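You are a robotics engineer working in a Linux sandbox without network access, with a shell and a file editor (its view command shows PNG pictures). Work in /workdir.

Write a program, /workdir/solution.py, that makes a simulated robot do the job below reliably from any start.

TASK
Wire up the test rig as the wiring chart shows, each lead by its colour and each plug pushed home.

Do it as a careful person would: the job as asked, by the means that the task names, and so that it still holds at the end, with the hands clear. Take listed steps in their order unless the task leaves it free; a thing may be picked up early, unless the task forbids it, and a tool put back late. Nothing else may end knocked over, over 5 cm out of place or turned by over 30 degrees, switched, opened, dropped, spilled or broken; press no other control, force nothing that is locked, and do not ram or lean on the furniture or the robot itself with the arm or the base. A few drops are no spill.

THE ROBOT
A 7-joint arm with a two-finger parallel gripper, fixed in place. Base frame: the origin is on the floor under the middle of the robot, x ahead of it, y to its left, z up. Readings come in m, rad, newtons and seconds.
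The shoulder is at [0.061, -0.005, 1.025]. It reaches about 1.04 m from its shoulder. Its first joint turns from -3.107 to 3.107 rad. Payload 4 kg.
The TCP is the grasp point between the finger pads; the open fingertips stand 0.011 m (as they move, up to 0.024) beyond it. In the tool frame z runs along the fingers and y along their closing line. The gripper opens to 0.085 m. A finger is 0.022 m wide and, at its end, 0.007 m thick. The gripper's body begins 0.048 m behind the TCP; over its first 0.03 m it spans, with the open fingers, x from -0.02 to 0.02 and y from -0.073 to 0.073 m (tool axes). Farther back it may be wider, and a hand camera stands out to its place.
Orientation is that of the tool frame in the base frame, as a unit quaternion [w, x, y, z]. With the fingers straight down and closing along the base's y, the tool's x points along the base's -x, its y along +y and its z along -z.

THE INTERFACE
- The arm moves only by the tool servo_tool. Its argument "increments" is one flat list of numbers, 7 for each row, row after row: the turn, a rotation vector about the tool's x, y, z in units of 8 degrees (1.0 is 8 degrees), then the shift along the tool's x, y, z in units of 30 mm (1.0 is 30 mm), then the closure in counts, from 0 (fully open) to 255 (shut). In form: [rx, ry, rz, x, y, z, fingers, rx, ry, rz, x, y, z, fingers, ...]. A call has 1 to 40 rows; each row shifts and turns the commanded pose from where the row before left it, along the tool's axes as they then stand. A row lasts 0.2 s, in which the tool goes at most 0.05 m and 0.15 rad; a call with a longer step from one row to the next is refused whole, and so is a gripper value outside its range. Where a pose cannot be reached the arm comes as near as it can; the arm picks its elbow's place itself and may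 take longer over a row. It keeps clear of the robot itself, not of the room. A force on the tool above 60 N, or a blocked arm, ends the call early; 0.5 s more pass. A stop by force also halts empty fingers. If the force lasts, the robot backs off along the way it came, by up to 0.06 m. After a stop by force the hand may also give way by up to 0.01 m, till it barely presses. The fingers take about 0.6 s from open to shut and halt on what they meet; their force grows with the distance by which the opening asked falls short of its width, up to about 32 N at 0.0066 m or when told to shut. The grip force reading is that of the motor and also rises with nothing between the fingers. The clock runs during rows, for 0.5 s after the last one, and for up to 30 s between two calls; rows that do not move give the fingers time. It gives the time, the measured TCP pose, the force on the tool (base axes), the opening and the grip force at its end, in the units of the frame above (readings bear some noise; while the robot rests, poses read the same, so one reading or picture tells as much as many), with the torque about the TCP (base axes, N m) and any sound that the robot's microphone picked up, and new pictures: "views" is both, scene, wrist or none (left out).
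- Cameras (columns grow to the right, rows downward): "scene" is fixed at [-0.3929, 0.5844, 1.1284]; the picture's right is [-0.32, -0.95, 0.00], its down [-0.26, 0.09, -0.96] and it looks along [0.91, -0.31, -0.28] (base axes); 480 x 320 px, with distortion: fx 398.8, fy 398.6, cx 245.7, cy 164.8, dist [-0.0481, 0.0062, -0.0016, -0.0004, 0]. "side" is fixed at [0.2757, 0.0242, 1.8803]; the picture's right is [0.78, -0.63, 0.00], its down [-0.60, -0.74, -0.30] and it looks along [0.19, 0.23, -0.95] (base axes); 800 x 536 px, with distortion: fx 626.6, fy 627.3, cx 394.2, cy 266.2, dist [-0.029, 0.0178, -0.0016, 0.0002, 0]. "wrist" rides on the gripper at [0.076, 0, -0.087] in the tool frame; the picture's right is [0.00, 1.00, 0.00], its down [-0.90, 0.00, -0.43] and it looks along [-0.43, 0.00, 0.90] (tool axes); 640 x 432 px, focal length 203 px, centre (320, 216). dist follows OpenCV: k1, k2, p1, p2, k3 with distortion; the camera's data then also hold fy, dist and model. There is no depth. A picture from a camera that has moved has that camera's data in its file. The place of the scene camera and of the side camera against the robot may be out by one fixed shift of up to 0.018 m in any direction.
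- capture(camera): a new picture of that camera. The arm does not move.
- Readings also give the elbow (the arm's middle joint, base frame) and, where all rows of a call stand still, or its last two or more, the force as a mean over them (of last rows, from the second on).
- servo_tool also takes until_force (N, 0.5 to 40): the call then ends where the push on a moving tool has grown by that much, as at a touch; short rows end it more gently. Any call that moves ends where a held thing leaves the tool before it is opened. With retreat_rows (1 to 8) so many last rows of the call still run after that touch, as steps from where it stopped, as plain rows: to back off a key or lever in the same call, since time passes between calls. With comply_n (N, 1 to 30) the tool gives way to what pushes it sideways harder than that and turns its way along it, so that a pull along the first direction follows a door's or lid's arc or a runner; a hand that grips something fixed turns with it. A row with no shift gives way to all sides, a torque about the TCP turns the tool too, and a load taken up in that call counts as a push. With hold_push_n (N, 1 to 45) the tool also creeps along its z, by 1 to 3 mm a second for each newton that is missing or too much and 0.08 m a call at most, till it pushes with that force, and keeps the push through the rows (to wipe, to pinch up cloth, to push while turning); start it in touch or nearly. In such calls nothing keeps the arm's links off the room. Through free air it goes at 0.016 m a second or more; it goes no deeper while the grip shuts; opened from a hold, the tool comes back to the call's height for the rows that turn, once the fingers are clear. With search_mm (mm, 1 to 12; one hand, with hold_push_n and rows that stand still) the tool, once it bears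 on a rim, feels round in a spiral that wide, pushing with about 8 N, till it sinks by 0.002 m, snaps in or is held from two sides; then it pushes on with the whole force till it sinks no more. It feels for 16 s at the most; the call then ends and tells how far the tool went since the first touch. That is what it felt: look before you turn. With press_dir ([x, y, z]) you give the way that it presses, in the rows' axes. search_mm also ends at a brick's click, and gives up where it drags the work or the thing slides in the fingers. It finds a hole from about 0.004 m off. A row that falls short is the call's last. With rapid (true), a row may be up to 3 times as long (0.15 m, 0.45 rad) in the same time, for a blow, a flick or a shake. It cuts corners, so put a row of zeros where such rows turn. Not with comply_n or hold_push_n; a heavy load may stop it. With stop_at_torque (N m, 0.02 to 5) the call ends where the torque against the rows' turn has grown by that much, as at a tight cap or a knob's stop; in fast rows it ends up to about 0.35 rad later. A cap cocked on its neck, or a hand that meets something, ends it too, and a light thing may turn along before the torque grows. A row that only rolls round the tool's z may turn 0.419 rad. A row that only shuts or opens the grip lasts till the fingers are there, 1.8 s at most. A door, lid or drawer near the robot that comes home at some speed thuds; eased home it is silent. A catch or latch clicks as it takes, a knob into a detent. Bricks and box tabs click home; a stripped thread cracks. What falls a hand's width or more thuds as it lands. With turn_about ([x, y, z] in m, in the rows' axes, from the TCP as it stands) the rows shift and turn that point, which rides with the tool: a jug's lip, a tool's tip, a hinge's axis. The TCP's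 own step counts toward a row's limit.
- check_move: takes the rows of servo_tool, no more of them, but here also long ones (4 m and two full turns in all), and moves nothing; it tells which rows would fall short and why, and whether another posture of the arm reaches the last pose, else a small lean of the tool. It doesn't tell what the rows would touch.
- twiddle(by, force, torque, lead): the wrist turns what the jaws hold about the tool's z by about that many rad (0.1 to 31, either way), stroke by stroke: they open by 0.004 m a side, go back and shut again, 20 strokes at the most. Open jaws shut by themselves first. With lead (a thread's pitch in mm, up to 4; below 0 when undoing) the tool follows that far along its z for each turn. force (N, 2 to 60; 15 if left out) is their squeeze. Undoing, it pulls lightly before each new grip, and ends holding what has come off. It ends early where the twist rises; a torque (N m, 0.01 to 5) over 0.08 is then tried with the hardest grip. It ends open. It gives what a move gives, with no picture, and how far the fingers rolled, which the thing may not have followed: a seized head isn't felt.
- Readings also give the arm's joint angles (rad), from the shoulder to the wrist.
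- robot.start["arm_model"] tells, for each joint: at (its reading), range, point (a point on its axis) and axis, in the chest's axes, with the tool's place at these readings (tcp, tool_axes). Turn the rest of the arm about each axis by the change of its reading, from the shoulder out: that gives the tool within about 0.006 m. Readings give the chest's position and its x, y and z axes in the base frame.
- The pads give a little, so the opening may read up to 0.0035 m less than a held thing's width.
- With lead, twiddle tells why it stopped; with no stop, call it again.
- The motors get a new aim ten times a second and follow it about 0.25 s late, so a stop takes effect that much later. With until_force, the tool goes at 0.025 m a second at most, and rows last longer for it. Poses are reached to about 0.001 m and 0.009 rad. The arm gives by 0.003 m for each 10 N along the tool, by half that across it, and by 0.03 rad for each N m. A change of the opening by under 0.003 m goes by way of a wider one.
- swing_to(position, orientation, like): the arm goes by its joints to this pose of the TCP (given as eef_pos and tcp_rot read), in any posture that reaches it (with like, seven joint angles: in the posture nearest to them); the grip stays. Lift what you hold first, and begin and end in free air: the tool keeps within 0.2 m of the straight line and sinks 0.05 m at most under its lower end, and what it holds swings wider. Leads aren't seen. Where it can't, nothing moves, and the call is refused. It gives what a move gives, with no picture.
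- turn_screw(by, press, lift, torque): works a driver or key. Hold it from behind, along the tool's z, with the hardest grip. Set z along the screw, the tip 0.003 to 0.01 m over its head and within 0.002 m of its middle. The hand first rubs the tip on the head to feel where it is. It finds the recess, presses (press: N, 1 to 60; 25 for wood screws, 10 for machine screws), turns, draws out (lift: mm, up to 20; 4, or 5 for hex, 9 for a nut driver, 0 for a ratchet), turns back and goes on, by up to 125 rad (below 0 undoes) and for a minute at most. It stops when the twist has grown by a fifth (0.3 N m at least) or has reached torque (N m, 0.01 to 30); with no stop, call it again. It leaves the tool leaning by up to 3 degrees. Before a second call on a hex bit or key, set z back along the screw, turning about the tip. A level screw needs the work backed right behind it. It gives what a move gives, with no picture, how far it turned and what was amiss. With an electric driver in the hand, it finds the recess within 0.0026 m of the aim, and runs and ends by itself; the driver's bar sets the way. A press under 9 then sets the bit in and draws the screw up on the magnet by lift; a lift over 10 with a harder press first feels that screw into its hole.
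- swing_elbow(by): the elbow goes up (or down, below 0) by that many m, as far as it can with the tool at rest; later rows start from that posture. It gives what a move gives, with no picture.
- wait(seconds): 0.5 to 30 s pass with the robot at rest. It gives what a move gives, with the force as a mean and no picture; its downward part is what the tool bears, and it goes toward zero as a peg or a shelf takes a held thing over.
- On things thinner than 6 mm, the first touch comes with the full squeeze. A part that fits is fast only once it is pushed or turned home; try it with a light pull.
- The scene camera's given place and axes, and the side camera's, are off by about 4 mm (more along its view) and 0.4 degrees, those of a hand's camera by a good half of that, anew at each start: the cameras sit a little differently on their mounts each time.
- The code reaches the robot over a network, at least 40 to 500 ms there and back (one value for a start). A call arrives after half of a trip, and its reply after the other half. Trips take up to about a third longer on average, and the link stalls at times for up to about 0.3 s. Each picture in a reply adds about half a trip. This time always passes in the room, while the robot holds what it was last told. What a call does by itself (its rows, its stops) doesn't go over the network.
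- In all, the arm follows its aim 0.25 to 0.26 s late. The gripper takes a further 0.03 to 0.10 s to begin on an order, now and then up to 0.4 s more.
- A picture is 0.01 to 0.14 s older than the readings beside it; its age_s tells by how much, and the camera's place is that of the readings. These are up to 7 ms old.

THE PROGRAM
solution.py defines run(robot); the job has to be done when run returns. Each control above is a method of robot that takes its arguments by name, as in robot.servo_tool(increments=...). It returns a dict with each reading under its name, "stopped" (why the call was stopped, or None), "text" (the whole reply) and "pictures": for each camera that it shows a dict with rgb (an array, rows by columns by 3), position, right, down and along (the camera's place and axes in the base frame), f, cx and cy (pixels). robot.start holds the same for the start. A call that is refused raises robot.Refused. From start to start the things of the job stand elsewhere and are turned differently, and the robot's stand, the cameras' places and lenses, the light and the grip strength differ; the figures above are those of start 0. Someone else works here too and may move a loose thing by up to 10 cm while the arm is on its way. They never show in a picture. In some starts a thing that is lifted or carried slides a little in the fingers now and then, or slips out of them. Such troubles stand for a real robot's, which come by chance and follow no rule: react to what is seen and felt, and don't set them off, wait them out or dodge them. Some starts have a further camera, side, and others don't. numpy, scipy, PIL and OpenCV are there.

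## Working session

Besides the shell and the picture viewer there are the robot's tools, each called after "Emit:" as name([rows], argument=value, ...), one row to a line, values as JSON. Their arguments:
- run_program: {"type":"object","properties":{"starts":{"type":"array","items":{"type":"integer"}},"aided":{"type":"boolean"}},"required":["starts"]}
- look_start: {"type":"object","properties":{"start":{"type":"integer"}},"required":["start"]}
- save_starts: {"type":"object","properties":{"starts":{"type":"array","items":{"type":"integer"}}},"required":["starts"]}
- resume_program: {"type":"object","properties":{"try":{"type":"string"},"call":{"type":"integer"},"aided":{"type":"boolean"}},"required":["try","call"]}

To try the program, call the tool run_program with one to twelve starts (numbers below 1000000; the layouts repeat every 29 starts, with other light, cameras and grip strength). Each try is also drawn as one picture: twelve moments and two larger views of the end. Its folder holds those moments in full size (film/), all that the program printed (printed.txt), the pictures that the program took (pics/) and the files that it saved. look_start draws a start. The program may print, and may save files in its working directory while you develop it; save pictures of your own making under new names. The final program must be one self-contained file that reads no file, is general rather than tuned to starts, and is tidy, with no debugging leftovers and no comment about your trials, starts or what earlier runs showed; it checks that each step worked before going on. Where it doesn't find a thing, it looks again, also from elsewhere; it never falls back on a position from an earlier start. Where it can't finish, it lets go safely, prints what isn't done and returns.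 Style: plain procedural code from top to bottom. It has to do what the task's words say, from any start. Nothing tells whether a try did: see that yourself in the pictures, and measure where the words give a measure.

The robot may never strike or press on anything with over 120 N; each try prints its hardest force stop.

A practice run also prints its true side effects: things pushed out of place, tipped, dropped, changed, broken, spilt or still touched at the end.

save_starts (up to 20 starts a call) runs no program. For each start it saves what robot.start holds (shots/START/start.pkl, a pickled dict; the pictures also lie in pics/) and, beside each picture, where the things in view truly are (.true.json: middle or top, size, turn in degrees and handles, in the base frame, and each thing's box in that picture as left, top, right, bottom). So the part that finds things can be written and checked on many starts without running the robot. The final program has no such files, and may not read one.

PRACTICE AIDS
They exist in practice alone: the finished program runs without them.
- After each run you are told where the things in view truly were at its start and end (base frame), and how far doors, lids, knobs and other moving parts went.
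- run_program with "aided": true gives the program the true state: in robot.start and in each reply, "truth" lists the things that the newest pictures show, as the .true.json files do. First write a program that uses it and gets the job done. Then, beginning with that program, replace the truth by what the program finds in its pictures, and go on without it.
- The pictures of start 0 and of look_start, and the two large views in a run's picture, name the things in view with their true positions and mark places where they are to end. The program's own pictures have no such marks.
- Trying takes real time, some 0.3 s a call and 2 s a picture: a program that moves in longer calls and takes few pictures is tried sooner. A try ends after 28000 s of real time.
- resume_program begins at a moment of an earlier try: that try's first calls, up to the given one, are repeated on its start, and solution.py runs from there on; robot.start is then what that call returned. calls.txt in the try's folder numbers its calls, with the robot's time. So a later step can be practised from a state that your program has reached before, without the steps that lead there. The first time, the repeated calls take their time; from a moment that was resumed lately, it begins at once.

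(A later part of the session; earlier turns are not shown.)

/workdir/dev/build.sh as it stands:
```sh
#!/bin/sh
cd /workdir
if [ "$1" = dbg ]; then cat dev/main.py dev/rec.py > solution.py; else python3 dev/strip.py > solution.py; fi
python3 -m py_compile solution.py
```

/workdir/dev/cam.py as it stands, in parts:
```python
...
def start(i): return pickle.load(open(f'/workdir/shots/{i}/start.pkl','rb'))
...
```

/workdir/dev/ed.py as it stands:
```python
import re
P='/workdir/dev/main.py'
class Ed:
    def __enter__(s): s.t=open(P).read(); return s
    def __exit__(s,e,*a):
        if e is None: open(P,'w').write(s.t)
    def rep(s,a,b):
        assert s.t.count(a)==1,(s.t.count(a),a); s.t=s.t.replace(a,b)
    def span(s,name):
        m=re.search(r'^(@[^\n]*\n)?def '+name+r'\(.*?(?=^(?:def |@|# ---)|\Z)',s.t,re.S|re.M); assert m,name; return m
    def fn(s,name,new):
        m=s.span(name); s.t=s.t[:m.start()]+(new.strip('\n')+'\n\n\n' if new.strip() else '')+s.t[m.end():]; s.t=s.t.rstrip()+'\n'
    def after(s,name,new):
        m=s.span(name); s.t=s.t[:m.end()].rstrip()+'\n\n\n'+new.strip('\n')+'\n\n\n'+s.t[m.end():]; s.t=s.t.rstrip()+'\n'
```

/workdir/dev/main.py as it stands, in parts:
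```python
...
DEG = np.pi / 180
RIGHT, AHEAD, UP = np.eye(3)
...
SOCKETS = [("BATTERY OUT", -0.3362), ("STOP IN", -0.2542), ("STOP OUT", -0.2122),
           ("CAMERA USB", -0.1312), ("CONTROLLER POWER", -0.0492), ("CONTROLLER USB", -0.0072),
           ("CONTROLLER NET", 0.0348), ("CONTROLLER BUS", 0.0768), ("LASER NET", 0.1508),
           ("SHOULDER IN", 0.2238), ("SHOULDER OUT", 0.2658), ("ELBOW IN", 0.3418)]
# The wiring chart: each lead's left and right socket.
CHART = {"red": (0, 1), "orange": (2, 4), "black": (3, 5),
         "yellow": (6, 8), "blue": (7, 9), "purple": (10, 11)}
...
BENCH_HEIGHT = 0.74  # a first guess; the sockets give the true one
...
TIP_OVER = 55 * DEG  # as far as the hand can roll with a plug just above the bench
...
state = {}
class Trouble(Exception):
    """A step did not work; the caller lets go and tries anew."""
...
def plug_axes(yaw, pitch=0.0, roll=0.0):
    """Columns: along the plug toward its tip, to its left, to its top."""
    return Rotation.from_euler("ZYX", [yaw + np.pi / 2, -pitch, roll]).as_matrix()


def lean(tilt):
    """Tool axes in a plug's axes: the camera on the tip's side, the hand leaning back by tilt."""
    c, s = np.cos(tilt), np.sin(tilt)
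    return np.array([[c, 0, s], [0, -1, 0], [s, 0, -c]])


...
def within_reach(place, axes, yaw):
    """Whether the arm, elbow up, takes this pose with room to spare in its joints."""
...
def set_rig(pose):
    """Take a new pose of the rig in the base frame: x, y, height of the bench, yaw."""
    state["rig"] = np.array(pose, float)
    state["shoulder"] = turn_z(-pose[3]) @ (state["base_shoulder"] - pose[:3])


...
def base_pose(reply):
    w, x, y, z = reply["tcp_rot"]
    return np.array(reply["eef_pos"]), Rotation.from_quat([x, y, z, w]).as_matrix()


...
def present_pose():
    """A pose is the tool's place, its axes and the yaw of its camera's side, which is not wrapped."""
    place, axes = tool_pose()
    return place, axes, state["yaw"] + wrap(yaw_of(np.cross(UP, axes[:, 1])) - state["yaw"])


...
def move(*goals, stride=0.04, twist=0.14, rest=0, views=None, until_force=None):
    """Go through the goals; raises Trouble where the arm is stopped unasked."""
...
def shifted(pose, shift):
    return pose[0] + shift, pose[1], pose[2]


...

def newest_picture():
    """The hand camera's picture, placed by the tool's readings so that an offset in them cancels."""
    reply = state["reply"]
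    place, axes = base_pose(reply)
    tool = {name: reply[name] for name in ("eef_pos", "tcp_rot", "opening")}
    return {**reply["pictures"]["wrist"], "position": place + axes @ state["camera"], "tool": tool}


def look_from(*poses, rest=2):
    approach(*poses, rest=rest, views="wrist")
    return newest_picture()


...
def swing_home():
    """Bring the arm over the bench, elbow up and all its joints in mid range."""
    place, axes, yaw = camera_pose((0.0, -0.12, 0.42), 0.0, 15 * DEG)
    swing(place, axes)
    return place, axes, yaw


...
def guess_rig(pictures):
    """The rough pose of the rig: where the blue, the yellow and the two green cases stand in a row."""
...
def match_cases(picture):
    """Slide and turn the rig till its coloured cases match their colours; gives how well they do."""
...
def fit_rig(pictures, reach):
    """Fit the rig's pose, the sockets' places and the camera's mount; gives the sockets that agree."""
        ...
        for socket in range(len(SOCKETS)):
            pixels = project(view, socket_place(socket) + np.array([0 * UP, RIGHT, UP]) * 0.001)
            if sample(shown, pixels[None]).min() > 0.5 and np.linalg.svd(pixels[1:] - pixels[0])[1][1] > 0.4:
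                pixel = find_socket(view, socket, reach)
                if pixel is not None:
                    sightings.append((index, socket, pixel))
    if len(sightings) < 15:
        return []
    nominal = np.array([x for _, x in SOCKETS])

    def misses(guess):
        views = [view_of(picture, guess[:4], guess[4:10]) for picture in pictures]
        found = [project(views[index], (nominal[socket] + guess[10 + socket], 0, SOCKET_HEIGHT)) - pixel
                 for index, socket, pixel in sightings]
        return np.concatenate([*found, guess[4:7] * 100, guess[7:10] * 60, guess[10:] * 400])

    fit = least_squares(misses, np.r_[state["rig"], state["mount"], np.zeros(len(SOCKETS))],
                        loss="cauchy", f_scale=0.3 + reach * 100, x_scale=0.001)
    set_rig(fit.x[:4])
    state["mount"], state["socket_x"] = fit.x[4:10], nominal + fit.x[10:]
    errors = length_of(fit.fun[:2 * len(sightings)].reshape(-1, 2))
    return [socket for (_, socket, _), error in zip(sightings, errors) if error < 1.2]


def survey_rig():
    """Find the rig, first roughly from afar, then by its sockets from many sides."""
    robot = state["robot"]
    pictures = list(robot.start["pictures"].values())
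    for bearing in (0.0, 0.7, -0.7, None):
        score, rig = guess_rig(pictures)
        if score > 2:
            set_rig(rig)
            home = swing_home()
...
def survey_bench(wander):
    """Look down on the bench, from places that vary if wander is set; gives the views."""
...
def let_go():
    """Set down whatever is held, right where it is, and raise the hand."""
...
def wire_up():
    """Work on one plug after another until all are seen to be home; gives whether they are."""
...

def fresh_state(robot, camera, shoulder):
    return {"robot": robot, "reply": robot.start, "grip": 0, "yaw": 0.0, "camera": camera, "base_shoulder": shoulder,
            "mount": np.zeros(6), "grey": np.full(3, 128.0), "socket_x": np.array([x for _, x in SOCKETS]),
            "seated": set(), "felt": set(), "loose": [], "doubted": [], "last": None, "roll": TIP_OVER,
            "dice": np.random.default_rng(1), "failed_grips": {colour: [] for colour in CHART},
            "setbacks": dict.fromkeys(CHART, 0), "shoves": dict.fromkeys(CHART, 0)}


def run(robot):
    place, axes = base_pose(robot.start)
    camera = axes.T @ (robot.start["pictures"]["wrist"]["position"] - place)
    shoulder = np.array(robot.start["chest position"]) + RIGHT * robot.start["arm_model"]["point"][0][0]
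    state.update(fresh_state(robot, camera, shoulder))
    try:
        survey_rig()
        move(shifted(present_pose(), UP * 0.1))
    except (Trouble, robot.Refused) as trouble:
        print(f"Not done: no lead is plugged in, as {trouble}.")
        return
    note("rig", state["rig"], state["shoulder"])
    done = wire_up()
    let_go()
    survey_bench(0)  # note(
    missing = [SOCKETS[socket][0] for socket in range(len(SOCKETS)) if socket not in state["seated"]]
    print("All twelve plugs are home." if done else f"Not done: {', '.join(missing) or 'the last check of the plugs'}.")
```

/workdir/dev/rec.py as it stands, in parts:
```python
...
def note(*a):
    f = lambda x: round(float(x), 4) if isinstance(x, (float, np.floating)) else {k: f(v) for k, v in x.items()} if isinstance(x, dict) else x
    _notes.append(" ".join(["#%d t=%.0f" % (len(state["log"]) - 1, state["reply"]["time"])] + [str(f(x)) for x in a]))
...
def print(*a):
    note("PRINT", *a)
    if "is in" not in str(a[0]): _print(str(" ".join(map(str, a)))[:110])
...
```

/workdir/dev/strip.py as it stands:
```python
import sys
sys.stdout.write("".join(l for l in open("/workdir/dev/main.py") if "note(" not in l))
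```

```bash
cd /workdir/dev; python3 - <<'EOF'
from ed import *
with Ed() as e:
    e.fn('survey_rig','''def locate_rig(pictures):
    """Find the rig roughly; where these pictures do not show it, look ahead and to either side for it."""
    for bearing in (0.0, 0.7, -0.7, None):
        score, rig = guess_rig(pictures)
        note("guess", score, rig)
        if score > 2:
            set_rig(rig)
            with contextlib.suppress(state["robot"].Refused):
                if match_cases(look_from(swing_home())) > 0.35:
                    return
        if bearing is not None:
            set_rig((0.55 * np.cos(bearing), 0.55 * np.sin(bearing), BENCH_HEIGHT, bearing - np.pi / 2))
            pictures = [look_from(swing_home()), scene_picture()]
    raise Trouble("the rig was not found")


def measure_rig():
    """Look at the sockets from many sides until enough of them agree on the rig's pose."""
    state["mount"], state["socket_x"] = np.zeros(6), SOCKET_X
    faces = []
    for back in (0.115, 0.135, 0.10):
        for x, yaw, tilt in ((-0.13, 75, 15), (-0.22, 45, 25), (-0.30, 0, 40), (-0.27, -55, 25), (-0.12, -85, 15),
                             (0.04, -85, 15), (0.20, -55, 30), (0.29, 0, 45), (0.27, 45, 25), (0.14, 80, 10)):
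            for lean_by in (tilt, tilt - 12, tilt + 12, tilt - 24):
                pose = (np.array([x, -back, 0.085]), plug_axes(yaw * DEG) @ lean(lean_by * DEG), yaw * DEG)
                if within_reach(*pose):
                    faces.append(look_from(pose, rest=3))
                    break
        fit_rig(faces, 0.010)
        fit_rig(faces, 0.004)
        agreed = fit_rig(faces, 0.002)
        note("agreed", len(agreed), len(set(agreed)))
        if len(agreed) >= 22 and len(set(agreed)) >= 11:
            return
    raise Trouble("the sockets were not found")


def find_rig():
    """Find the rig from afar and then by its sockets, anew after any trouble; gives whether it was found."""
    pictures = list(state["robot"].start["pictures"].values())
    for _ in range(3):
        try:
            locate_rig(pictures)
            measure_rig()
            move(shifted(present_pose(), UP * 0.1))
            return True
        except (Trouble, state["robot"].Refused) as trouble:
            print(f"trouble while finding the rig: {trouble}")
            let_go()
            pictures = [scene_picture()]
    return False
''')
    e.after('newest_picture','''def scene_picture():
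    return state["robot"].capture(camera="scene")["pictures"]["scene"]
''')
    e.rep('''# The wiring chart:''','''SOCKET_X = np.array([x for _, x in SOCKETS])
# The wiring chart:''')
    e.rep('''    nominal = np.array([x for _, x in SOCKETS])
''','')
    e.rep('(nominal[socket] + guess','(SOCKET_X[socket] + guess')
    e.rep('nominal + fit.x[10:]','SOCKET_X + fit.x[10:]')
    e.fn('fresh_state','''def fresh_state(robot):
    place, axes = base_pose(robot.start)
    return {
        "robot": robot,
        "reply": robot.start,  # the newest readings
        "grip": 0,  # the closure last asked for
        "yaw": 0.0,  # the hand's yaw, not wrapped
        "camera": axes.T @ (robot.start["pictures"]["wrist"]["position"] - place),  # in the tool frame
        "mount": np.zeros(6),  # the error of the hand camera's place and turn
        "base_shoulder": np.array(robot.start["chest position"]) + RIGHT * robot.start["arm_model"]["point"][0][0],
        "grey": np.full(3, 128.0),  # the bench's colour
        "socket_x": SOCKET_X,
        "seated": set(),  # the sockets whose plugs are home
        "felt": set(),  # those of them that were confirmed by touch since the last grip
        "loose": [],  # the plugs last seen on the bench
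        "doubted": [],  # places where a supposed plug was not found from near by
        "last": None,  # the lead last worked for
        "roll": TIP_OVER,  # the way in which a plug was last tipped over
        "failed_grips": {colour: [] for colour in CHART},
        "setbacks": dict.fromkeys(CHART, 0),
        "shoves": dict.fromkeys(CHART, 0),
        "dice": np.random.default_rng(1),  # varies views, grips and places after a setback
    }
''')
    e.fn('run','''def run(robot):
    state.update(fresh_state(robot))
    if not find_rig():
        print("Not done: the rig's sockets were not found, so no lead is plugged in.")
        return
    note("rig", state["rig"], state["shoulder"])
    done = wire_up()
    let_go()
    survey_bench(0)  # note(
    empty = [name for socket, (name, _) in enumerate(SOCKETS) if socket not in state["seated"]]
    if done:
        print("All twelve plugs are home.")
    elif empty:
        print(f"Not done: no plug is in {', '.join(empty)}.")
    else:
        print("Not done: all plugs were pushed in, but not all were seen to be home.")
''')
EOF
cat > /tmp/exp_rig.py <<'EOF'

def _run(robot):
    state.update(fresh_state(robot))
    robot.start["pictures"] = {k: {**p, "rgb": p["rgb"] * 0 + 100} for k, p in robot.start["pictures"].items()}
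    print(find_rig(), state["rig"])
    print(_notes)
EOF
cat main.py rec.py /tmp/exp_rig.py > ../solution.py; python3 -m py_compile ../solution.py; python3 strip.py | awk 'length>120'
```

```text
(no output)
```

Emit:
run_program(starts=[258,260,252,247])

```text
start 258: the program ran to its end; ended at 44 s after 16 calls; force stops 0; side effects: none; picture: runs/018_start258/film.png
truly, at the start (base frame, m): red lead middle [0.332, -0.01, 0.743]; red plug middle [0.384, 0.14, 0.747], turned -19.0 degrees; red plug middle [0.28, -0.16, 0.747], turned 161.0 degrees; orange lead middle [0.469, 0.026, 0.743]; orange plug middle [0.451, 0.184, 0.747], turned 7.0 degrees; orange plug middle [0.487, -0.131, 0.747], turned -173.0 degrees; black lead middle [0.3, 0.04, 0.743]; black plug middle [0.275, 0.197, 0.746], turned 9.0 degrees; black plug middle [0.326, -0.116, 0.747], turned -170.0 degrees; yellow lead middle [0.372, -0.464, 0.743]; yellow plug middle [0.354, -0.304, 0.747], turned 6.0 degrees; yellow plug middle [0.39, -0.623, 0.747], turned -174.0 degrees; blue lead middle [0.432, -0.325, 0.744]; blue plug middle [0.381, -0.174, 0.747], turned 19.0 degrees; blue plug middle [0.5, -0.466, 0.747], turned -147.0 degrees; purple lead middle [0.445, -0.458, 0.743]
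truly, at the end (base frame, m): red lead middle [0.332, -0.01, 0.743]; red plug middle [0.384, 0.14, 0.747], turned -19.0 degrees; red plug middle [0.28, -0.16, 0.747], turned 161.0 degrees; orange lead middle [0.469, 0.026, 0.743]; orange plug middle [0.451, 0.184, 0.747], turned 7.0 degrees; orange plug middle [0.487, -0.131, 0.747], turned -173.0 degrees; black lead middle [0.3, 0.04, 0.743]; black plug middle [0.275, 0.197, 0.746], turned 9.0 degrees; black plug middle [0.326, -0.116, 0.747], turned -170.0 degrees; yellow lead middle [0.372, -0.464, 0.743]; yellow plug middle [0.354, -0.304, 0.747], turned 6.0 degrees; yellow plug middle [0.39, -0.623, 0.747], turned -174.0 degrees; blue lead middle [0.432, -0.325, 0.744]; blue plug middle [0.381, -0.174, 0.747], turned 19.0 degrees; blue plug middle [0.5, -0.466, 0.747], turned -147.0 degrees; purple lead middle [0.445, -0.458, 0.743]
True [ 0.555 -0.201  0.74  -1.57 ]
['#0 t=0 guess 0.0 None', '#3 t=10 guess 4.1704 [ 0.56  -0.185  0.74  -1.588]', '#15 t=42 agreed 38 12', '#16 
real 48 s, cpu 3 s

start 260: the program ran to its end; ended at 47 s after 16 calls; force stops 0; side effects: none; picture: runs/018_start260/film.png
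truly, at the start (base frame, m): red lead middle [0.195, 0.559, 0.743]; red plug middle [0.119, 0.698, 0.747], turned 29.0 degrees; red plug middle [0.27, 0.419, 0.747], turned -151.0 degrees; orange lead middle [0.306, 0.482, 0.743]; orange plug middle [0.205, 0.604, 0.747], turned 40.0 degrees; orange plug middle [0.408, 0.36, 0.747], turned -140.0 degrees; black lead middle [0.198, 0.367, 0.743]; black plug middle [0.069, 0.459, 0.746], turned 54.0 degrees; black plug middle [0.327, 0.275, 0.746], turned -126.0 degrees; yellow lead middle [0.433, 0.158, 0.743]; yellow plug middle [0.295, 0.24, 0.747], turned 59.0 degrees; yellow plug middle [0.57, 0.075, 0.747], turned -121.0 degrees; blue lead middle [0.519, 0.174, 0.743]; blue plug middle [0.401, 0.283, 0.747], turned 47.0 degrees; blue plug middle [0.636, 0.065, 0.747], turned -133.0 degrees; purple lead middle [0.574, 0.276, 0.743]
truly, at the end (base frame, m): red lead middle [0.195, 0.559, 0.743]; red plug middle [0.119, 0.698, 0.747], turned 29.0 degrees; red plug middle [0.27, 0.419, 0.747], turned -151.0 degrees; orange lead middle [0.306, 0.482, 0.743]; orange plug middle [0.205, 0.604, 0.747], turned 40.0 degrees; orange plug middle [0.408, 0.36, 0.747], turned -140.0 degrees; black lead middle [0.198, 0.367, 0.743]; black plug middle [0.069, 0.459, 0.746], turned 54.0 degrees; black plug middle [0.327, 0.275, 0.746], turned -126.0 degrees; yellow lead middle [0.433, 0.158, 0.743]; yellow plug middle [0.295, 0.24, 0.747], turned 59.0 degrees; yellow plug middle [0.57, 0.075, 0.747], turned -121.0 degrees; blue lead middle [0.519, 0.174, 0.743]; blue plug middle [0.401, 0.283, 0.747], turned 47.0 degrees; blue plug middle [0.636, 0.065, 0.747], turned -133.0 degrees; purple lead middle [0.574, 0.276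, 0.743]
True [ 0.499  0.427  0.74  -0.785]
['#0 t=0 guess 0.0 None', '#3 t=8 guess 3.6505 [ 0.485  0.445  0.74  -0.829]', '#15 t=45 agreed 37 12', '#16 t
real 49 s, cpu 2 s

start 252: the program ran to its end; ended at 43 s after 16 calls; force stops 0; side effects: none; picture: runs/018_start252/film.png
truly, at the start (base frame, m): red lead middle [0.468, 0.367, 0.743]; red plug middle [0.365, 0.488, 0.747], turned 40.0 degrees; red plug middle [0.571, 0.246, 0.747], turned -140.0 degrees; orange lead middle [0.392, 0.354, 0.743]; orange plug middle [0.29, 0.476, 0.747], turned 40.0 degrees; orange plug middle [0.495, 0.233, 0.747], turned -140.0 degrees; black lead middle [0.298, 0.416, 0.743]; black plug middle [0.235, 0.561, 0.746], turned 23.0 degrees; black plug middle [0.36, 0.27, 0.746], turned -157.0 degrees; yellow lead middle [0.541, 0.054, 0.743]; yellow plug middle [0.462, 0.194, 0.747], turned 30.0 degrees; yellow plug middle [0.62, -0.085, 0.747], turned -150.0 degrees; blue lead middle [0.659, 0.028, 0.743]; blue plug middle [0.556, 0.151, 0.747], turned 40.0 degrees; blue plug middle [0.761, -0.096, 0.747], turned -140.0 degrees; purple lead middle [0.627, 0.178, 0.743]
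truly, at the end (base frame, m): red lead middle [0.468, 0.367, 0.743]; red plug middle [0.365, 0.488, 0.747], turned 40.0 degrees; red plug middle [0.571, 0.246, 0.747], turned -140.0 degrees; orange lead middle [0.392, 0.354, 0.743]; orange plug middle [0.29, 0.476, 0.747], turned 40.0 degrees; orange plug middle [0.495, 0.233, 0.747], turned -140.0 degrees; black lead middle [0.298, 0.416, 0.743]; black plug middle [0.235, 0.561, 0.746], turned 23.0 degrees; black plug middle [0.36, 0.27, 0.746], turned -157.0 degrees; yellow lead middle [0.541, 0.054, 0.743]; yellow plug middle [0.462, 0.194, 0.747], turned 30.0 degrees; yellow plug middle [0.62, -0.085, 0.747], turned -150.0 degrees; blue lead middle [0.659, 0.028, 0.743]; blue plug middle [0.556, 0.151, 0.747], turned 40.0 degrees; blue plug middle [0.761, -0.096, 0.747], turned -140.0 degrees; purple lead middle [0.627, 0.178, 0.743]
True [ 0.605  0.321  0.74  -0.786]
['#0 t=0 guess 0.0 None', '#3 t=9 guess 3.5028 [ 0.61   0.335  0.74  -0.724]', '#15 t=41 agreed 38 12', '#16 t
real 48 s, cpu 3 s

start 247: the program ran to its end; ended at 43 s after 16 calls; force stops 0; side effects: none; picture: runs/018_start247/film.png
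truly, at the start (base frame, m): red lead middle [0.406, 0.012, 0.743]; red plug middle [0.446, 0.165, 0.747], turned -13.0 degrees; red plug middle [0.367, -0.142, 0.747], turned 165.0 degrees; orange lead middle [0.618, 0.097, 0.743]; orange plug middle [0.62, 0.256, 0.747], turned -1.0 degrees; orange plug middle [0.616, -0.062, 0.747], turned 179.0 degrees; black lead middle [0.426, 0.179, 0.746]; black plug middle [0.414, 0.335, 0.746], turned 0.0 degrees; black plug middle [0.481, 0.031, 0.746], turned -146.0 degrees; yellow lead middle [0.48, -0.242, 0.743]; yellow plug middle [0.514, -0.085, 0.747], turned -12.0 degrees; yellow plug middle [0.447, -0.398, 0.747], turned 168.0 degrees; blue lead middle [0.426, -0.281, 0.743]; blue plug middle [0.464, -0.125, 0.747], turned -14.0 degrees; blue plug middle [0.388, -0.437, 0.747], turned 166.0 degrees; purple lead middle [0.598, -0.372, 0.743]
truly, at the end (base frame, m): red lead middle [0.406, 0.012, 0.743]; red plug middle [0.446, 0.165, 0.747], turned -13.0 degrees; red plug middle [0.367, -0.142, 0.747], turned 165.0 degrees; orange lead middle [0.618, 0.097, 0.743]; orange plug middle [0.62, 0.256, 0.747], turned -1.0 degrees; orange plug middle [0.616, -0.062, 0.747], turned 179.0 degrees; black lead middle [0.426, 0.179, 0.746]; black plug middle [0.414, 0.335, 0.746], turned 0.0 degrees; black plug middle [0.481, 0.031, 0.746], turned -146.0 degrees; yellow lead middle [0.48, -0.242, 0.743]; yellow plug middle [0.514, -0.085, 0.747], turned -12.0 degrees; yellow plug middle [0.447, -0.398, 0.747], turned 168.0 degrees; blue lead middle [0.426, -0.281, 0.743]; blue plug middle [0.464, -0.125, 0.747], turned -14.0 degrees; blue plug middle [0.388, -0.437, 0.747], turned 166.0 degrees; purple lead middle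 [0.598, -0.372, 0.743]
True [ 0.655 -0.101  0.74  -1.571]
['#0 t=0 guess 0.0 None', '#3 t=9 guess 3.1807 [ 0.65  -0.09   0.74  -1.536]', '#15 t=42 agreed 34 12', '#16 t
real 46 s, cpu 3 s
```

```bash
cd /workdir; cp dev/main.py dev/main_v6.py; sh dev/build.sh dbg
```

```text
(no output)
```

Emit:
run_program(starts=[290,291,292,293,294,295,296,297,298,299,300,305])

```text
start 290: the program ran to its end; ended at 979 s after 368 calls; force stops 0; side effects: none; picture: runs/019_start290/film.png
truly, at the start (base frame, m): red lead middle [0.488, 0.351, 0.743]; red plug middle [0.365, 0.452, 0.747], turned 51.0 degrees; red plug middle [0.606, 0.245, 0.747], turned -132.0 degrees; orange lead middle [0.364, 0.512, 0.744]; orange plug middle [0.299, 0.656, 0.747], turned 20.0 degrees; orange plug middle [0.43, 0.368, 0.747], turned -160.0 degrees; black lead middle [0.304, 0.314, 0.743]; black plug middle [0.186, 0.421, 0.746], turned 48.0 degrees; black plug middle [0.421, 0.208, 0.746], turned -132.0 degrees; yellow lead middle [0.7, 0.006, 0.743]; yellow plug middle [0.588, 0.121, 0.747], turned 44.0 degrees; yellow plug middle [0.811, -0.109, 0.747], turned -136.0 degrees; blue lead middle [0.59, -0.011, 0.743]; blue plug middle [0.454, 0.075, 0.747], turned 58.0 degrees; blue plug middle [0.726, -0.097, 0.747], turned -122.0 degrees; purple lead middle [0.652, 0.107, 0.743]
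truly, at the end (base frame, m): red lead middle [0.319, 0.462, 0.772]; red plug middle [0.356, 0.548, 0.783], turned -46.0 degrees; red plug middle [0.415, 0.49, 0.783], turned -45.0 degrees; orange lead middle [0.443, 0.359, 0.767]; orange plug middle [0.444, 0.46, 0.782], turned -45.0 degrees; orange plug middle [0.56, 0.345, 0.783], turned -45.0 degrees; black lead middle [0.48, 0.307, 0.774]; black plug middle [0.502, 0.402, 0.783], turned -45.0 degrees; black plug middle [0.589, 0.315, 0.782], turned -45.0 degrees; yellow lead middle [0.608, 0.179, 0.771]; yellow plug middle [0.62, 0.287, 0.782], turned -45.0 degrees; yellow plug middle [0.702, 0.204, 0.782], turned -45.0 degrees; blue lead middle [0.649, 0.141, 0.774]; blue plug middle [0.65, 0.257, 0.783], turned -45.0 degrees; blue plug middle [0.754, 0.153, 0.782], turned -45.0 degrees; purple lead middle [0.754, 0.029, 0.771]
All twelve plugs are home.
real 1353 s, cpu 97 s

start 291: the program ran to its end; ended at 1006 s after 378 calls; force stops 0; side effects: none; picture: runs/019_start291/film.png
truly, at the start (base frame, m): red lead middle [0.478, 0.197, 0.743]; red plug middle [0.477, 0.356, 0.747], turned 0.0 degrees; red plug middle [0.478, 0.038, 0.747], turned -180.0 degrees; orange lead middle [0.514, 0.011, 0.743]; orange plug middle [0.507, 0.169, 0.747], turned 2.0 degrees; orange plug middle [0.521, -0.148, 0.747], turned -178.0 degrees; black lead middle [0.271, 0.109, 0.743]; black plug middle [0.267, 0.267, 0.746], turned 2.0 degrees; black plug middle [0.275, -0.049, 0.746], turned -178.0 degrees; yellow lead middle [0.493, -0.217, 0.743]; yellow plug middle [0.467, -0.058, 0.747], turned 9.0 degrees; yellow plug middle [0.519, -0.375, 0.747], turned -171.0 degrees;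 blue lead middle [0.308, -0.349, 0.743]; blue plug middle [0.34, -0.192, 0.747], turned -11.0 degrees; blue plug middle [0.276, -0.506, 0.747], turned 169.0 degrees; purple lead middle [0.467, -0.338, 0.743]
truly, at the end (base frame, m): red lead middle [0.453, 0.203, 0.772]; red plug middle [0.539, 0.235, 0.783], turned -90.0 degrees; red plug middle [0.539, 0.153, 0.783], turned -90.0 degrees; orange lead middle [0.462, 0.036, 0.773]; orange plug middle [0.539, 0.111, 0.783], turned -90.0 degrees; orange plug middle [0.54, -0.052, 0.782], turned -90.0 degrees; black lead middle [0.456, -0.022, 0.775]; black plug middle [0.539, 0.03, 0.783], turned -90.0 degrees; black plug middle [0.539, -0.094, 0.783], turned -90.0 degrees; yellow lead middle [0.456, -0.204, 0.771]; yellow plug middle [0.541, -0.136, 0.782], turned -90.0 degrees; yellow plug middle [0.541, -0.252, 0.783], turned -90.0 degrees; blue lead middle [0.459, -0.26, 0.775]; blue plug middle [0.541, -0.178, 0.783], turned -90.0 degrees; blue plug middle [0.541, -0.325, 0.783], turned -90.0 degrees; purple lead middle [0.453, -0.413, 0.772]
All twelve plugs are home.
real 1323 s, cpu 113 s

start 292: the program ran to its end; ended at 819 s after 316 calls; force stops 0; side effects: none; picture: runs/019_start292/film.png
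truly, at the start (base frame, m): red lead middle [0.23, 0.351, 0.743]; red plug middle [0.093, 0.432, 0.747], turned 62.0 degrees; red plug middle [0.356, 0.257, 0.747], turned -131.0 degrees; orange lead middle [0.286, 0.468, 0.743]; orange plug middle [0.18, 0.587, 0.747], turned 42.0 degrees; orange plug middle [0.391, 0.35, 0.747], turned -138.0 degrees; black lead middle [0.311, 0.343, 0.743]; black plug middle [0.192, 0.448, 0.746], turned 48.0 degrees; black plug middle [0.429, 0.237, 0.746], turned -133.0 degrees; yellow lead middle [0.589, 0.252, 0.743]; yellow plug middle [0.474, 0.364, 0.747], turned 46.0 degrees; yellow plug middle [0.703, 0.139, 0.747], turned -134.0 degrees; blue lead middle [0.51, 0.1, 0.743]; blue plug middle [0.38, 0.193, 0.747], turned 55.0 degrees; blue plug middle [0.641, 0.007, 0.747], turned -125.0 degrees; purple lead middle [0.636, 0.155, 0.743]
truly, at the end (base frame, m): red lead middle [0.248, 0.534, 0.772]; red plug middle [0.286, 0.619, 0.782], turned -46.0 degrees; red plug middle [0.344, 0.56, 0.783], turned -45.0 degrees; orange lead middle [0.371, 0.423, 0.775]; orange plug middle [0.373, 0.531, 0.783], turned -45.0 degrees; orange plug middle [0.489, 0.415, 0.783], turned -45.0 degrees; black lead middle [0.409, 0.378, 0.776]; black plug middle [0.431, 0.473, 0.783], turned -45.0 degrees; black plug middle [0.518, 0.386, 0.783], turned -45.0 degrees; yellow lead middle [0.537, 0.249, 0.771]; yellow plug middle [0.55, 0.357, 0.782], turned -45.0 degrees; yellow plug middle [0.632, 0.275, 0.783], turned -45.0 degrees; blue lead middle [0.578, 0.212, 0.774]; blue plug middle [0.579, 0.327, 0.783], turned -45.0 degrees; blue plug middle [0.683, 0.223, 0.782], turned -45.0 degrees; purple lead middle [0.684, 0.099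, 0.772]
All twelve plugs are home.
real 1080 s, cpu 84 s

start 293: the program ran to its end; ended at 1058 s after 395 calls; force stops 0; side effects: none; picture: runs/019_start293/film.png
truly, at the start (base frame, m): red lead middle [0.385, 0.069, 0.743]; red plug middle [0.407, 0.226, 0.747], turned -8.0 degrees; red plug middle [0.363, -0.088, 0.747], turned 172.0 degrees; orange lead middle [0.489, 0.158, 0.743]; orange plug middle [0.529, 0.311, 0.747], turned -15.0 degrees; orange plug middle [0.449, 0.004, 0.747], turned 165.0 degrees; black lead middle [0.338, 0.206, 0.743]; black plug middle [0.343, 0.365, 0.746], turned -2.0 degrees; black plug middle [0.332, 0.048, 0.746], turned 178.0 degrees; yellow lead middle [0.387, -0.328, 0.743]; yellow plug middle [0.366, -0.169, 0.747], turned 8.0 degrees; yellow plug middle [0.408, -0.487, 0.747], turned -172.0 degrees; blue lead middle [0.284, -0.264, 0.743]; blue plug middle [0.28, -0.104, 0.747], turned 2.0 degrees; blue plug middle [0.289, -0.425, 0.747], turned -178.0 degrees; purple lead middle [0.478, -0.279, 0.743]
truly, at the end (base frame, m): red lead middle [0.453, 0.202, 0.772]; red plug middle [0.539, 0.236, 0.783], turned -91.0 degrees; red plug middle [0.539, 0.153, 0.783], turned -90.0 degrees; orange lead middle [0.462, 0.036, 0.774]; orange plug middle [0.539, 0.111, 0.783], turned -90.0 degrees; orange plug middle [0.539, -0.052, 0.783], turned -90.0 degrees; black lead middle [0.456, -0.022, 0.776]; black plug middle [0.539, 0.03, 0.783], turned -90.0 degrees; black plug middle [0.539, -0.094, 0.783], turned -90.0 degrees; yellow lead middle [0.456, -0.203, 0.772]; yellow plug middle [0.541, -0.136, 0.782], turned -90.0 degrees; yellow plug middle [0.541, -0.252, 0.783],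 turned -90.0 degrees; blue lead middle [0.459, -0.259, 0.775]; blue plug middle [0.541, -0.178, 0.783], turned -90.0 degrees; blue plug middle [0.541, -0.325, 0.782], turned -90.0 degrees; purple lead middle [0.453, -0.413, 0.772]
All twelve plugs are home.
real 1358 s, cpu 113 s

start 294: the program ran to its end; ended at 1325 s after 452 calls; force stops 0; side effects: none; picture: runs/019_start294/film.png
truly, at the start (base frame, m): red lead middle [0.405, 0.36, 0.743]; red plug middle [0.262, 0.429, 0.747], turned 64.0 degrees; red plug middle [0.548, 0.291, 0.747], turned -116.0 degrees; orange lead middle [0.354, 0.432, 0.743]; orange plug middle [0.221, 0.517, 0.747], turned 51.0 degrees; orange plug middle [0.497, 0.364, 0.747], turned -113.0 degrees; black lead middle [0.246, 0.423, 0.743]; black plug middle [0.184, 0.569, 0.746], turned 22.0 degrees; black plug middle [0.307, 0.277, 0.746], turned -157.0 degrees; yellow lead middle [0.612, 0.051, 0.743]; yellow plug middle [0.492, 0.158, 0.747], turned 49.0 degrees; yellow plug middle [0.733, -0.055, 0.747], turned -132.0 degrees; blue lead middle [0.507, 0.105, 0.743]; blue plug middle [0.415, 0.237, 0.747], turned 37.0 degrees; blue plug middle [0.607, -0.02, 0.747], turned -143.0 degrees; purple lead middle [0.578, 0.163, 0.743]
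truly, at the end (base frame, m): red lead middle [0.285, 0.499, 0.768]; red plug middle [0.321, 0.583, 0.783], turned -45.0 degrees; red plug middle [0.379, 0.525, 0.783], turned -45.0 degrees; orange lead middle [0.407, 0.388, 0.771]; orange plug middle [0.409, 0.495, 0.783], turned -45.0 degrees; orange plug middle [0.524, 0.38, 0.783], turned -45.0 degrees; black lead middle [0.442, 0.354, 0.773]; black plug middle [0.466, 0.438, 0.783], turned -45.0 degrees; black plug middle [0.554, 0.35, 0.782], turned -45.0 degrees; yellow lead middle [0.572, 0.214, 0.774]; yellow plug middle [0.585, 0.322, 0.783], turned -45.0 degrees; yellow plug middle [0.667, 0.24, 0.783], turned -45.0 degrees; blue lead middle [0.613, 0.177, 0.773]; blue plug middle [0.615, 0.292, 0.782], turned -45.0 degrees; blue plug middle [0.719, 0.188, 0.783], turned -45.0 degrees; purple lead middle [0.719, 0.063, 0.772]
trouble with the red lead: the lead is caught: stopped in row 3: the force on the tool changed by as much as w
All twelve plugs are home.
real 1721 s, cpu 139 s

start 295: the program ran to its end; ended at 996 s after 387 calls; force stops 0; side effects: none; picture: runs/019_start295/film.png
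truly, at the start (base frame, m): red lead middle [0.304, 0.434, 0.743]; red plug middle [0.186, 0.539, 0.747], turned 48.0 degrees; red plug middle [0.422, 0.328, 0.747], turned -132.0 degrees; orange lead middle [0.225, 0.584, 0.743]; orange plug middle [0.111, 0.695, 0.747], turned 46.0 degrees; orange plug middle [0.339, 0.474, 0.747], turned -134.0 degrees; black lead middle [0.158, 0.369, 0.743]; black plug middle [0.018, 0.443, 0.746], turned 62.0 degrees; black plug middle [0.298, 0.295, 0.746], turned -118.0 degrees; yellow lead middle [0.468, 0.133, 0.744]; yellow plug middle [0.369, 0.259, 0.747], turned 39.0 degrees; yellow plug middle [0.568, 0.008, 0.747], turned -140.0 degrees; blue lead middle [0.531, 0.051, 0.743]; blue plug middle [0.462, 0.195, 0.747], turned 25.0 degrees; blue plug middle [0.6, -0.094, 0.747], turned -155.0 degrees; purple lead middle [0.589, 0.144, 0.743]
truly, at the end (base frame, m): red lead middle [0.178, 0.534, 0.773]; red plug middle [0.215, 0.618, 0.783], turned -45.0 degrees; red plug middle [0.273, 0.56, 0.783], turned -45.0 degrees; orange lead middle [0.301, 0.423, 0.775]; orange plug middle [0.303, 0.531, 0.783], turned -45.0 degrees; orange plug middle [0.418, 0.415, 0.783], turned -45.0 degrees; black lead middle [0.338, 0.378, 0.776]; black plug middle [0.36, 0.473, 0.783], turned -45.0 degrees; black plug middle [0.448, 0.386, 0.783], turned -45.0 degrees; yellow lead middle [0.466, 0.249, 0.774]; yellow plug middle [0.479, 0.357, 0.782], turned -45.0 degrees; yellow plug middle [0.561, 0.275, 0.783], turned -45.0 degrees; blue lead middle [0.508, 0.211, 0.773]; blue plug middle [0.509, 0.327, 0.782], turned -45.0 degrees; blue plug middle [0.613, 0.223, 0.783], turned -45.0 degrees; purple lead middle [0.613,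 0.099, 0.771]
All twelve plugs are home.
real 1359 s, cpu 105 s

start 296: the program ran to its end; ended at 934 s after 341 calls; force stops 0; side effects: none; picture: runs/019_start296/film.png
truly, at the start (base frame, m): red lead middle [0.381, 0.184, 0.743]; red plug middle [0.399, 0.342, 0.747], turned -7.0 degrees; red plug middle [0.363, 0.027, 0.747], turned 173.0 degrees; orange lead middle [0.516, 0.253, 0.743]; orange plug middle [0.564, 0.404, 0.747], turned -17.0 degrees; orange plug middle [0.468, 0.101, 0.747], turned 163.0 degrees; black lead middle [0.306, 0.09, 0.743]; black plug middle [0.344, 0.244, 0.746], turned -14.0 degrees; black plug middle [0.269, -0.064, 0.746], turned 166.0 degrees; yellow lead middle [0.393, -0.262, 0.743]; yellow plug middle [0.382, -0.101, 0.747], turned 2.0 degrees; yellow plug middle [0.408, -0.423, 0.747], turned -176.0 degrees; blue lead middle [0.363, -0.377, 0.746]; blue plug middle [0.415, -0.224, 0.747], turned -14.0 degrees; blue plug middle [0.337, -0.534, 0.747], turned 167.0 degrees; purple lead middle [0.35, -0.229, 0.743]
truly, at the end (base frame, m): red lead middle [0.453, 0.252, 0.773]; red plug middle [0.539, 0.285, 0.783], turned -90.0 degrees; red plug middle [0.539, 0.203, 0.783], turned -89.0 degrees; orange lead middle [0.461, 0.086, 0.774]; orange plug middle [0.539, 0.161, 0.783], turned -90.0 degrees; orange plug middle [0.539, -0.002, 0.783], turned -90.0 degrees; black lead middle [0.456, 0.028, 0.775]; black plug middle [0.539, 0.08, 0.783], turned -91.0 degrees; black plug middle [0.539, -0.044, 0.783], turned -90.0 degrees; yellow lead middle [0.456, -0.153, 0.773]; yellow plug middle [0.541, -0.086, 0.782], turned -90.0 degrees; yellow plug middle [0.541, -0.202, 0.783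], turned -90.0 degrees; blue lead middle [0.457, -0.204, 0.776]; blue plug middle [0.541, -0.128, 0.783], turned -90.0 degrees; blue plug middle [0.541, -0.275, 0.782], turned -90.0 degrees; purple lead middle [0.453, -0.364, 0.772]
All twelve plugs are home.
real 1220 s, cpu 93 s

start 297: the program ran to its end; ended at 987 s after 326 calls; force stops 0; side effects: none; picture: runs/019_start297/film.png
truly, at the start (base frame, m): red lead middle [0.3, 0.421, 0.743]; red plug middle [0.185, 0.531, 0.747], turned 46.0 degrees; red plug middle [0.414, 0.31, 0.747], turned -134.0 degrees; orange lead middle [0.321, 0.55, 0.743]; orange plug middle [0.208, 0.661, 0.747], turned 46.0 degrees; orange plug middle [0.435, 0.44, 0.747], turned -134.0 degrees; black lead middle [0.223, 0.456, 0.743]; black plug middle [0.109, 0.565, 0.746], turned 47.0 degrees; black plug middle [0.34, 0.348, 0.746], turned -132.0 degrees; yellow lead middle [0.623, 0.15, 0.743]; yellow plug middle [0.514, 0.268, 0.747], turned 43.0 degrees; yellow plug middle [0.732, 0.033, 0.747], turned -137.0 degrees; blue lead middle [0.529, 0.119, 0.743]; blue plug middle [0.41, 0.227, 0.747], turned 48.0 degrees; blue plug middle [0.647, 0.011, 0.747], turned -132.0 degrees; purple lead middle [0.612, 0.24, 0.743]
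truly, at the end (base frame, m): red lead middle [0.284, 0.569, 0.772]; red plug middle [0.321, 0.654, 0.783], turned -45.0 degrees; red plug middle [0.379, 0.596, 0.782], turned -45.0 degrees; orange lead middle [0.407, 0.458, 0.773]; orange plug middle [0.409, 0.566, 0.782], turned -45.0 degrees; orange plug middle [0.524, 0.451, 0.783], turned -45.0 degrees; black lead middle [0.444, 0.413, 0.773]; black plug middle [0.466, 0.509, 0.783], turned -45.0 degrees; black plug middle [0.554, 0.421, 0.782], turned -45.0 degrees; yellow lead middle [0.572, 0.285, 0.771]; yellow plug middle [0.585, 0.393, 0.782], turned -45.0 degrees; yellow plug middle [0.667, 0.31, 0.783], turned -45.0 degrees; blue lead middle [0.614, 0.247, 0.774]; blue plug middle [0.615, 0.363, 0.783], turned -45.0 degrees; blue plug middle [0.719, 0.259, 0.782], turned -45.0 degrees; purple lead middle [0.719, 0.134, 0.77]
All twelve plugs are home.
real 1253 s, cpu 92 s

start 298: the program ran to its end; ended at 976 s after 390 calls; force stops 0; side effects: none; picture: runs/019_start298/film.png
truly, at the start (base frame, m): red lead middle [0.329, 0.29, 0.743]; red plug middle [0.228, 0.413, 0.747], turned 38.0 degrees; red plug middle [0.43, 0.168, 0.747], turned -141.0 degrees; orange lead middle [0.363, 0.389, 0.743]; orange plug middle [0.264, 0.512, 0.747], turned 39.0 degrees; orange plug middle [0.463, 0.265, 0.747], turned -141.0 degrees; black lead middle [0.208, 0.388, 0.743]; black plug middle [0.067, 0.46, 0.746], turned 63.0 degrees; black plug middle [0.35, 0.316, 0.746], turned -117.0 degrees; yellow lead middle [0.672, -0.023, 0.743]; yellow plug middle [0.555, 0.086, 0.747], turned 49.0 degrees; yellow plug middle [0.785, -0.137, 0.747], turned -136.0 degrees;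 blue lead middle [0.557, -0.054, 0.743]; blue plug middle [0.425, 0.037, 0.747], turned 56.0 degrees; blue plug middle [0.69, -0.145, 0.747], turned -124.0 degrees; purple lead middle [0.624, 0.111, 0.743]
truly, at the end (base frame, m): red lead middle [0.283, 0.429, 0.772]; red plug middle [0.321, 0.512, 0.783], turned -45.0 degrees; red plug middle [0.379, 0.454, 0.783], turned -45.0 degrees; orange lead middle [0.407, 0.316, 0.776]; orange plug middle [0.409, 0.424, 0.783], turned -45.0 degrees; orange plug middle [0.524, 0.31, 0.782], turned -45.0 degrees; black lead middle [0.444, 0.272, 0.773]; black plug middle [0.466, 0.367, 0.783], turned -45.0 degrees; black plug middle [0.554, 0.28, 0.783], turned -45.0 degrees; yellow lead middle [0.573, 0.143, 0.771]; yellow plug middle [0.585, 0.251, 0.782], turned -44.0 degrees; yellow plug middle [0.667, 0.169, 0.783], turned -44.0 degrees; blue lead middle [0.613, 0.106, 0.774]; blue plug middle [0.615, 0.221, 0.783], turned -45.0 degrees; blue plug middle [0.719, 0.118, 0.782], turned -45.0 degrees; purple lead middle [0.719, -0.007, 0.772]
All twelve plugs are home.
real 1375 s, cpu 102 s

start 299: the program ran to its end; ended at 1006 s after 383 calls; force stops 0; side effects: none; picture: runs/019_start299/film.png
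truly, at the start (base frame, m): red lead middle [0.191, 0.486, 0.743]; red plug middle [0.051, 0.561, 0.747], turned 65.0 degrees; red plug middle [0.324, 0.399, 0.747], turned -125.0 degrees; orange lead middle [0.274, 0.478, 0.743]; orange plug middle [0.148, 0.575, 0.747], turned 52.0 degrees; orange plug middle [0.399, 0.38, 0.747], turned -128.0 degrees; black lead middle [0.131, 0.35, 0.743]; black plug middle [0.023, 0.465, 0.746], turned 43.0 degrees; black plug middle [0.24, 0.234, 0.746], turned -137.0 degrees; yellow lead middle [0.53, 0.145, 0.744]; yellow plug middle [0.472, 0.293, 0.747], turned 26.0 degrees; yellow plug middle [0.581, -0.007, 0.747], turned -160.0 degrees; blue lead middle [0.542, 0.05, 0.745]; blue plug middle [0.479, 0.198, 0.747], turned 19.0 degrees; blue plug middle [0.622, -0.088, 0.747], turned -147.0 degrees; purple lead middle [0.51, 0.143, 0.743]
truly, at the end (base frame, m): red lead middle [0.213, 0.498, 0.774]; red plug middle [0.251, 0.583, 0.783], turned -45.0 degrees; red plug middle [0.309, 0.525, 0.783], turned -44.0 degrees; orange lead middle [0.336, 0.387, 0.775]; orange plug middle [0.338, 0.495, 0.783], turned -45.0 degrees; orange plug middle [0.454, 0.38, 0.783], turned -45.0 degrees; black lead middle [0.373, 0.342, 0.775]; black plug middle [0.395, 0.438, 0.783], turned -45.0 degrees; black plug middle [0.483, 0.35, 0.783], turned -45.0 degrees; yellow lead middle [0.501, 0.214, 0.774]; yellow plug middle [0.514, 0.322, 0.783], turned -45.0 degrees; yellow plug middle [0.596, 0.24, 0.783], turned -45.0 degrees; blue lead middle [0.543, 0.176, 0.773]; blue plug middle [0.544, 0.292, 0.783], turned -45.0 degrees; blue plug middle [0.648, 0.188, 0.782], turned -45.0 degrees; purple lead middle [0.648, 0.064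, 0.772]
All twelve plugs are home.
real 1391 s, cpu 108 s

start 300: the program ran to its end; ended at 916 s after 348 calls; force stops 0; side effects: none; picture: runs/019_start300/film.png
truly, at the start (base frame, m): red lead middle [0.26, 0.438, 0.743]; red plug middle [0.152, 0.555, 0.747], turned 43.0 degrees; red plug middle [0.367, 0.322, 0.747], turned -137.0 degrees; orange lead middle [0.376, 0.444, 0.743]; orange plug middle [0.24, 0.526, 0.747], turned 59.0 degrees; orange plug middle [0.512, 0.361, 0.747], turned -121.0 degrees; black lead middle [0.211, 0.367, 0.743]; black plug middle [0.077, 0.453, 0.746], turned 57.0 degrees; black plug middle [0.344, 0.281, 0.746], turned -123.0 degrees; yellow lead middle [0.537, 0.261, 0.743]; yellow plug middle [0.401, 0.347, 0.747], turned 58.0 degrees; yellow plug middle [0.673, 0.176, 0.747], turned -122.0 degrees; blue lead middle [0.531, 0.123, 0.743]; blue plug middle [0.405, 0.223, 0.747], turned 52.0 degrees; blue plug middle [0.657, 0.023, 0.747], turned -128.0 degrees; purple lead middle [0.6, 0.171, 0.743]
truly, at the end (base frame, m): red lead middle [0.211, 0.571, 0.774]; red plug middle [0.25, 0.654, 0.783], turned -45.0 degrees; red plug middle [0.309, 0.596, 0.783], turned -45.0 degrees; orange lead middle [0.336, 0.458, 0.775]; orange plug middle [0.338, 0.566, 0.783], turned -45.0 degrees; orange plug middle [0.454, 0.451, 0.783], turned -45.0 degrees; black lead middle [0.373, 0.413, 0.775]; black plug middle [0.396, 0.508, 0.783], turned -45.0 degrees; black plug middle [0.483, 0.421, 0.783], turned -45.0 degrees; yellow lead middle [0.502, 0.284, 0.771]; yellow plug middle [0.514, 0.392, 0.782], turned -45.0 degrees; yellow plug middle [0.596, 0.31, 0.783], turned -45.0 degrees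; blue lead middle [0.543, 0.247, 0.774]; blue plug middle [0.544, 0.363, 0.783], turned -45.0 degrees; blue plug middle [0.648, 0.259, 0.782], turned -45.0 degrees; purple lead middle [0.648, 0.134, 0.772]
All twelve plugs are home.
real 1228 s, cpu 97 s

start 305: the program ran to its end; ended at 880 s after 321 calls; force stops 0; side effects: none; picture: runs/019_start305/film.png
truly, at the start (base frame, m): red lead middle [0.406, 0.012, 0.743]; red plug middle [0.446, 0.165, 0.747], turned -13.0 degrees; red plug middle [0.367, -0.142, 0.747], turned 165.0 degrees; orange lead middle [0.618, 0.097, 0.743]; orange plug middle [0.62, 0.256, 0.747], turned -1.0 degrees; orange plug middle [0.616, -0.062, 0.747], turned 179.0 degrees; black lead middle [0.426, 0.179, 0.746]; black plug middle [0.414, 0.335, 0.746], turned 0.0 degrees; black plug middle [0.481, 0.031, 0.746], turned -146.0 degrees; yellow lead middle [0.48, -0.242, 0.743]; yellow plug middle [0.514, -0.085, 0.747], turned -12.0 degrees; yellow plug middle [0.447, -0.398, 0.747], turned 168.0 degrees; blue lead middle [0.426, -0.281, 0.743]; blue plug middle [0.464, -0.125, 0.747], turned -14.0 degrees; blue plug middle [0.388, -0.437, 0.747], turned 166.0 degrees; purple lead middle [0.598, -0.372, 0.743]
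truly, at the end (base frame, m): red lead middle [0.553, 0.202, 0.773]; red plug middle [0.639, 0.235, 0.783], turned -90.0 degrees; red plug middle [0.639, 0.153, 0.783], turned -90.0 degrees; orange lead middle [0.561, 0.036, 0.775]; orange plug middle [0.639, 0.111, 0.783], turned -90.0 degrees; orange plug middle [0.639, -0.052, 0.783], turned -90.0 degrees; black lead middle [0.556, -0.021, 0.775]; black plug middle [0.639, 0.03, 0.783], turned -90.0 degrees; black plug middle [0.639, -0.094, 0.782], turned -91.0 degrees; yellow lead middle [0.556, -0.202, 0.769]; yellow plug middle [0.641, -0.136, 0.782], turned -91.0 degrees; yellow plug middle [0.641, -0.252, 0.783], turned -91.0 degrees; blue lead middle [0.559, -0.259, 0.774]; blue plug middle [0.641, -0.178, 0.782], turned -90.0 degrees; blue plug middle [0.641, -0.325, 0.783], turned -90.0 degrees; purple lead middle [0.553, -0.412, 0.771]
All twelve plugs are home.
real 1140 s, cpu 89 s
```

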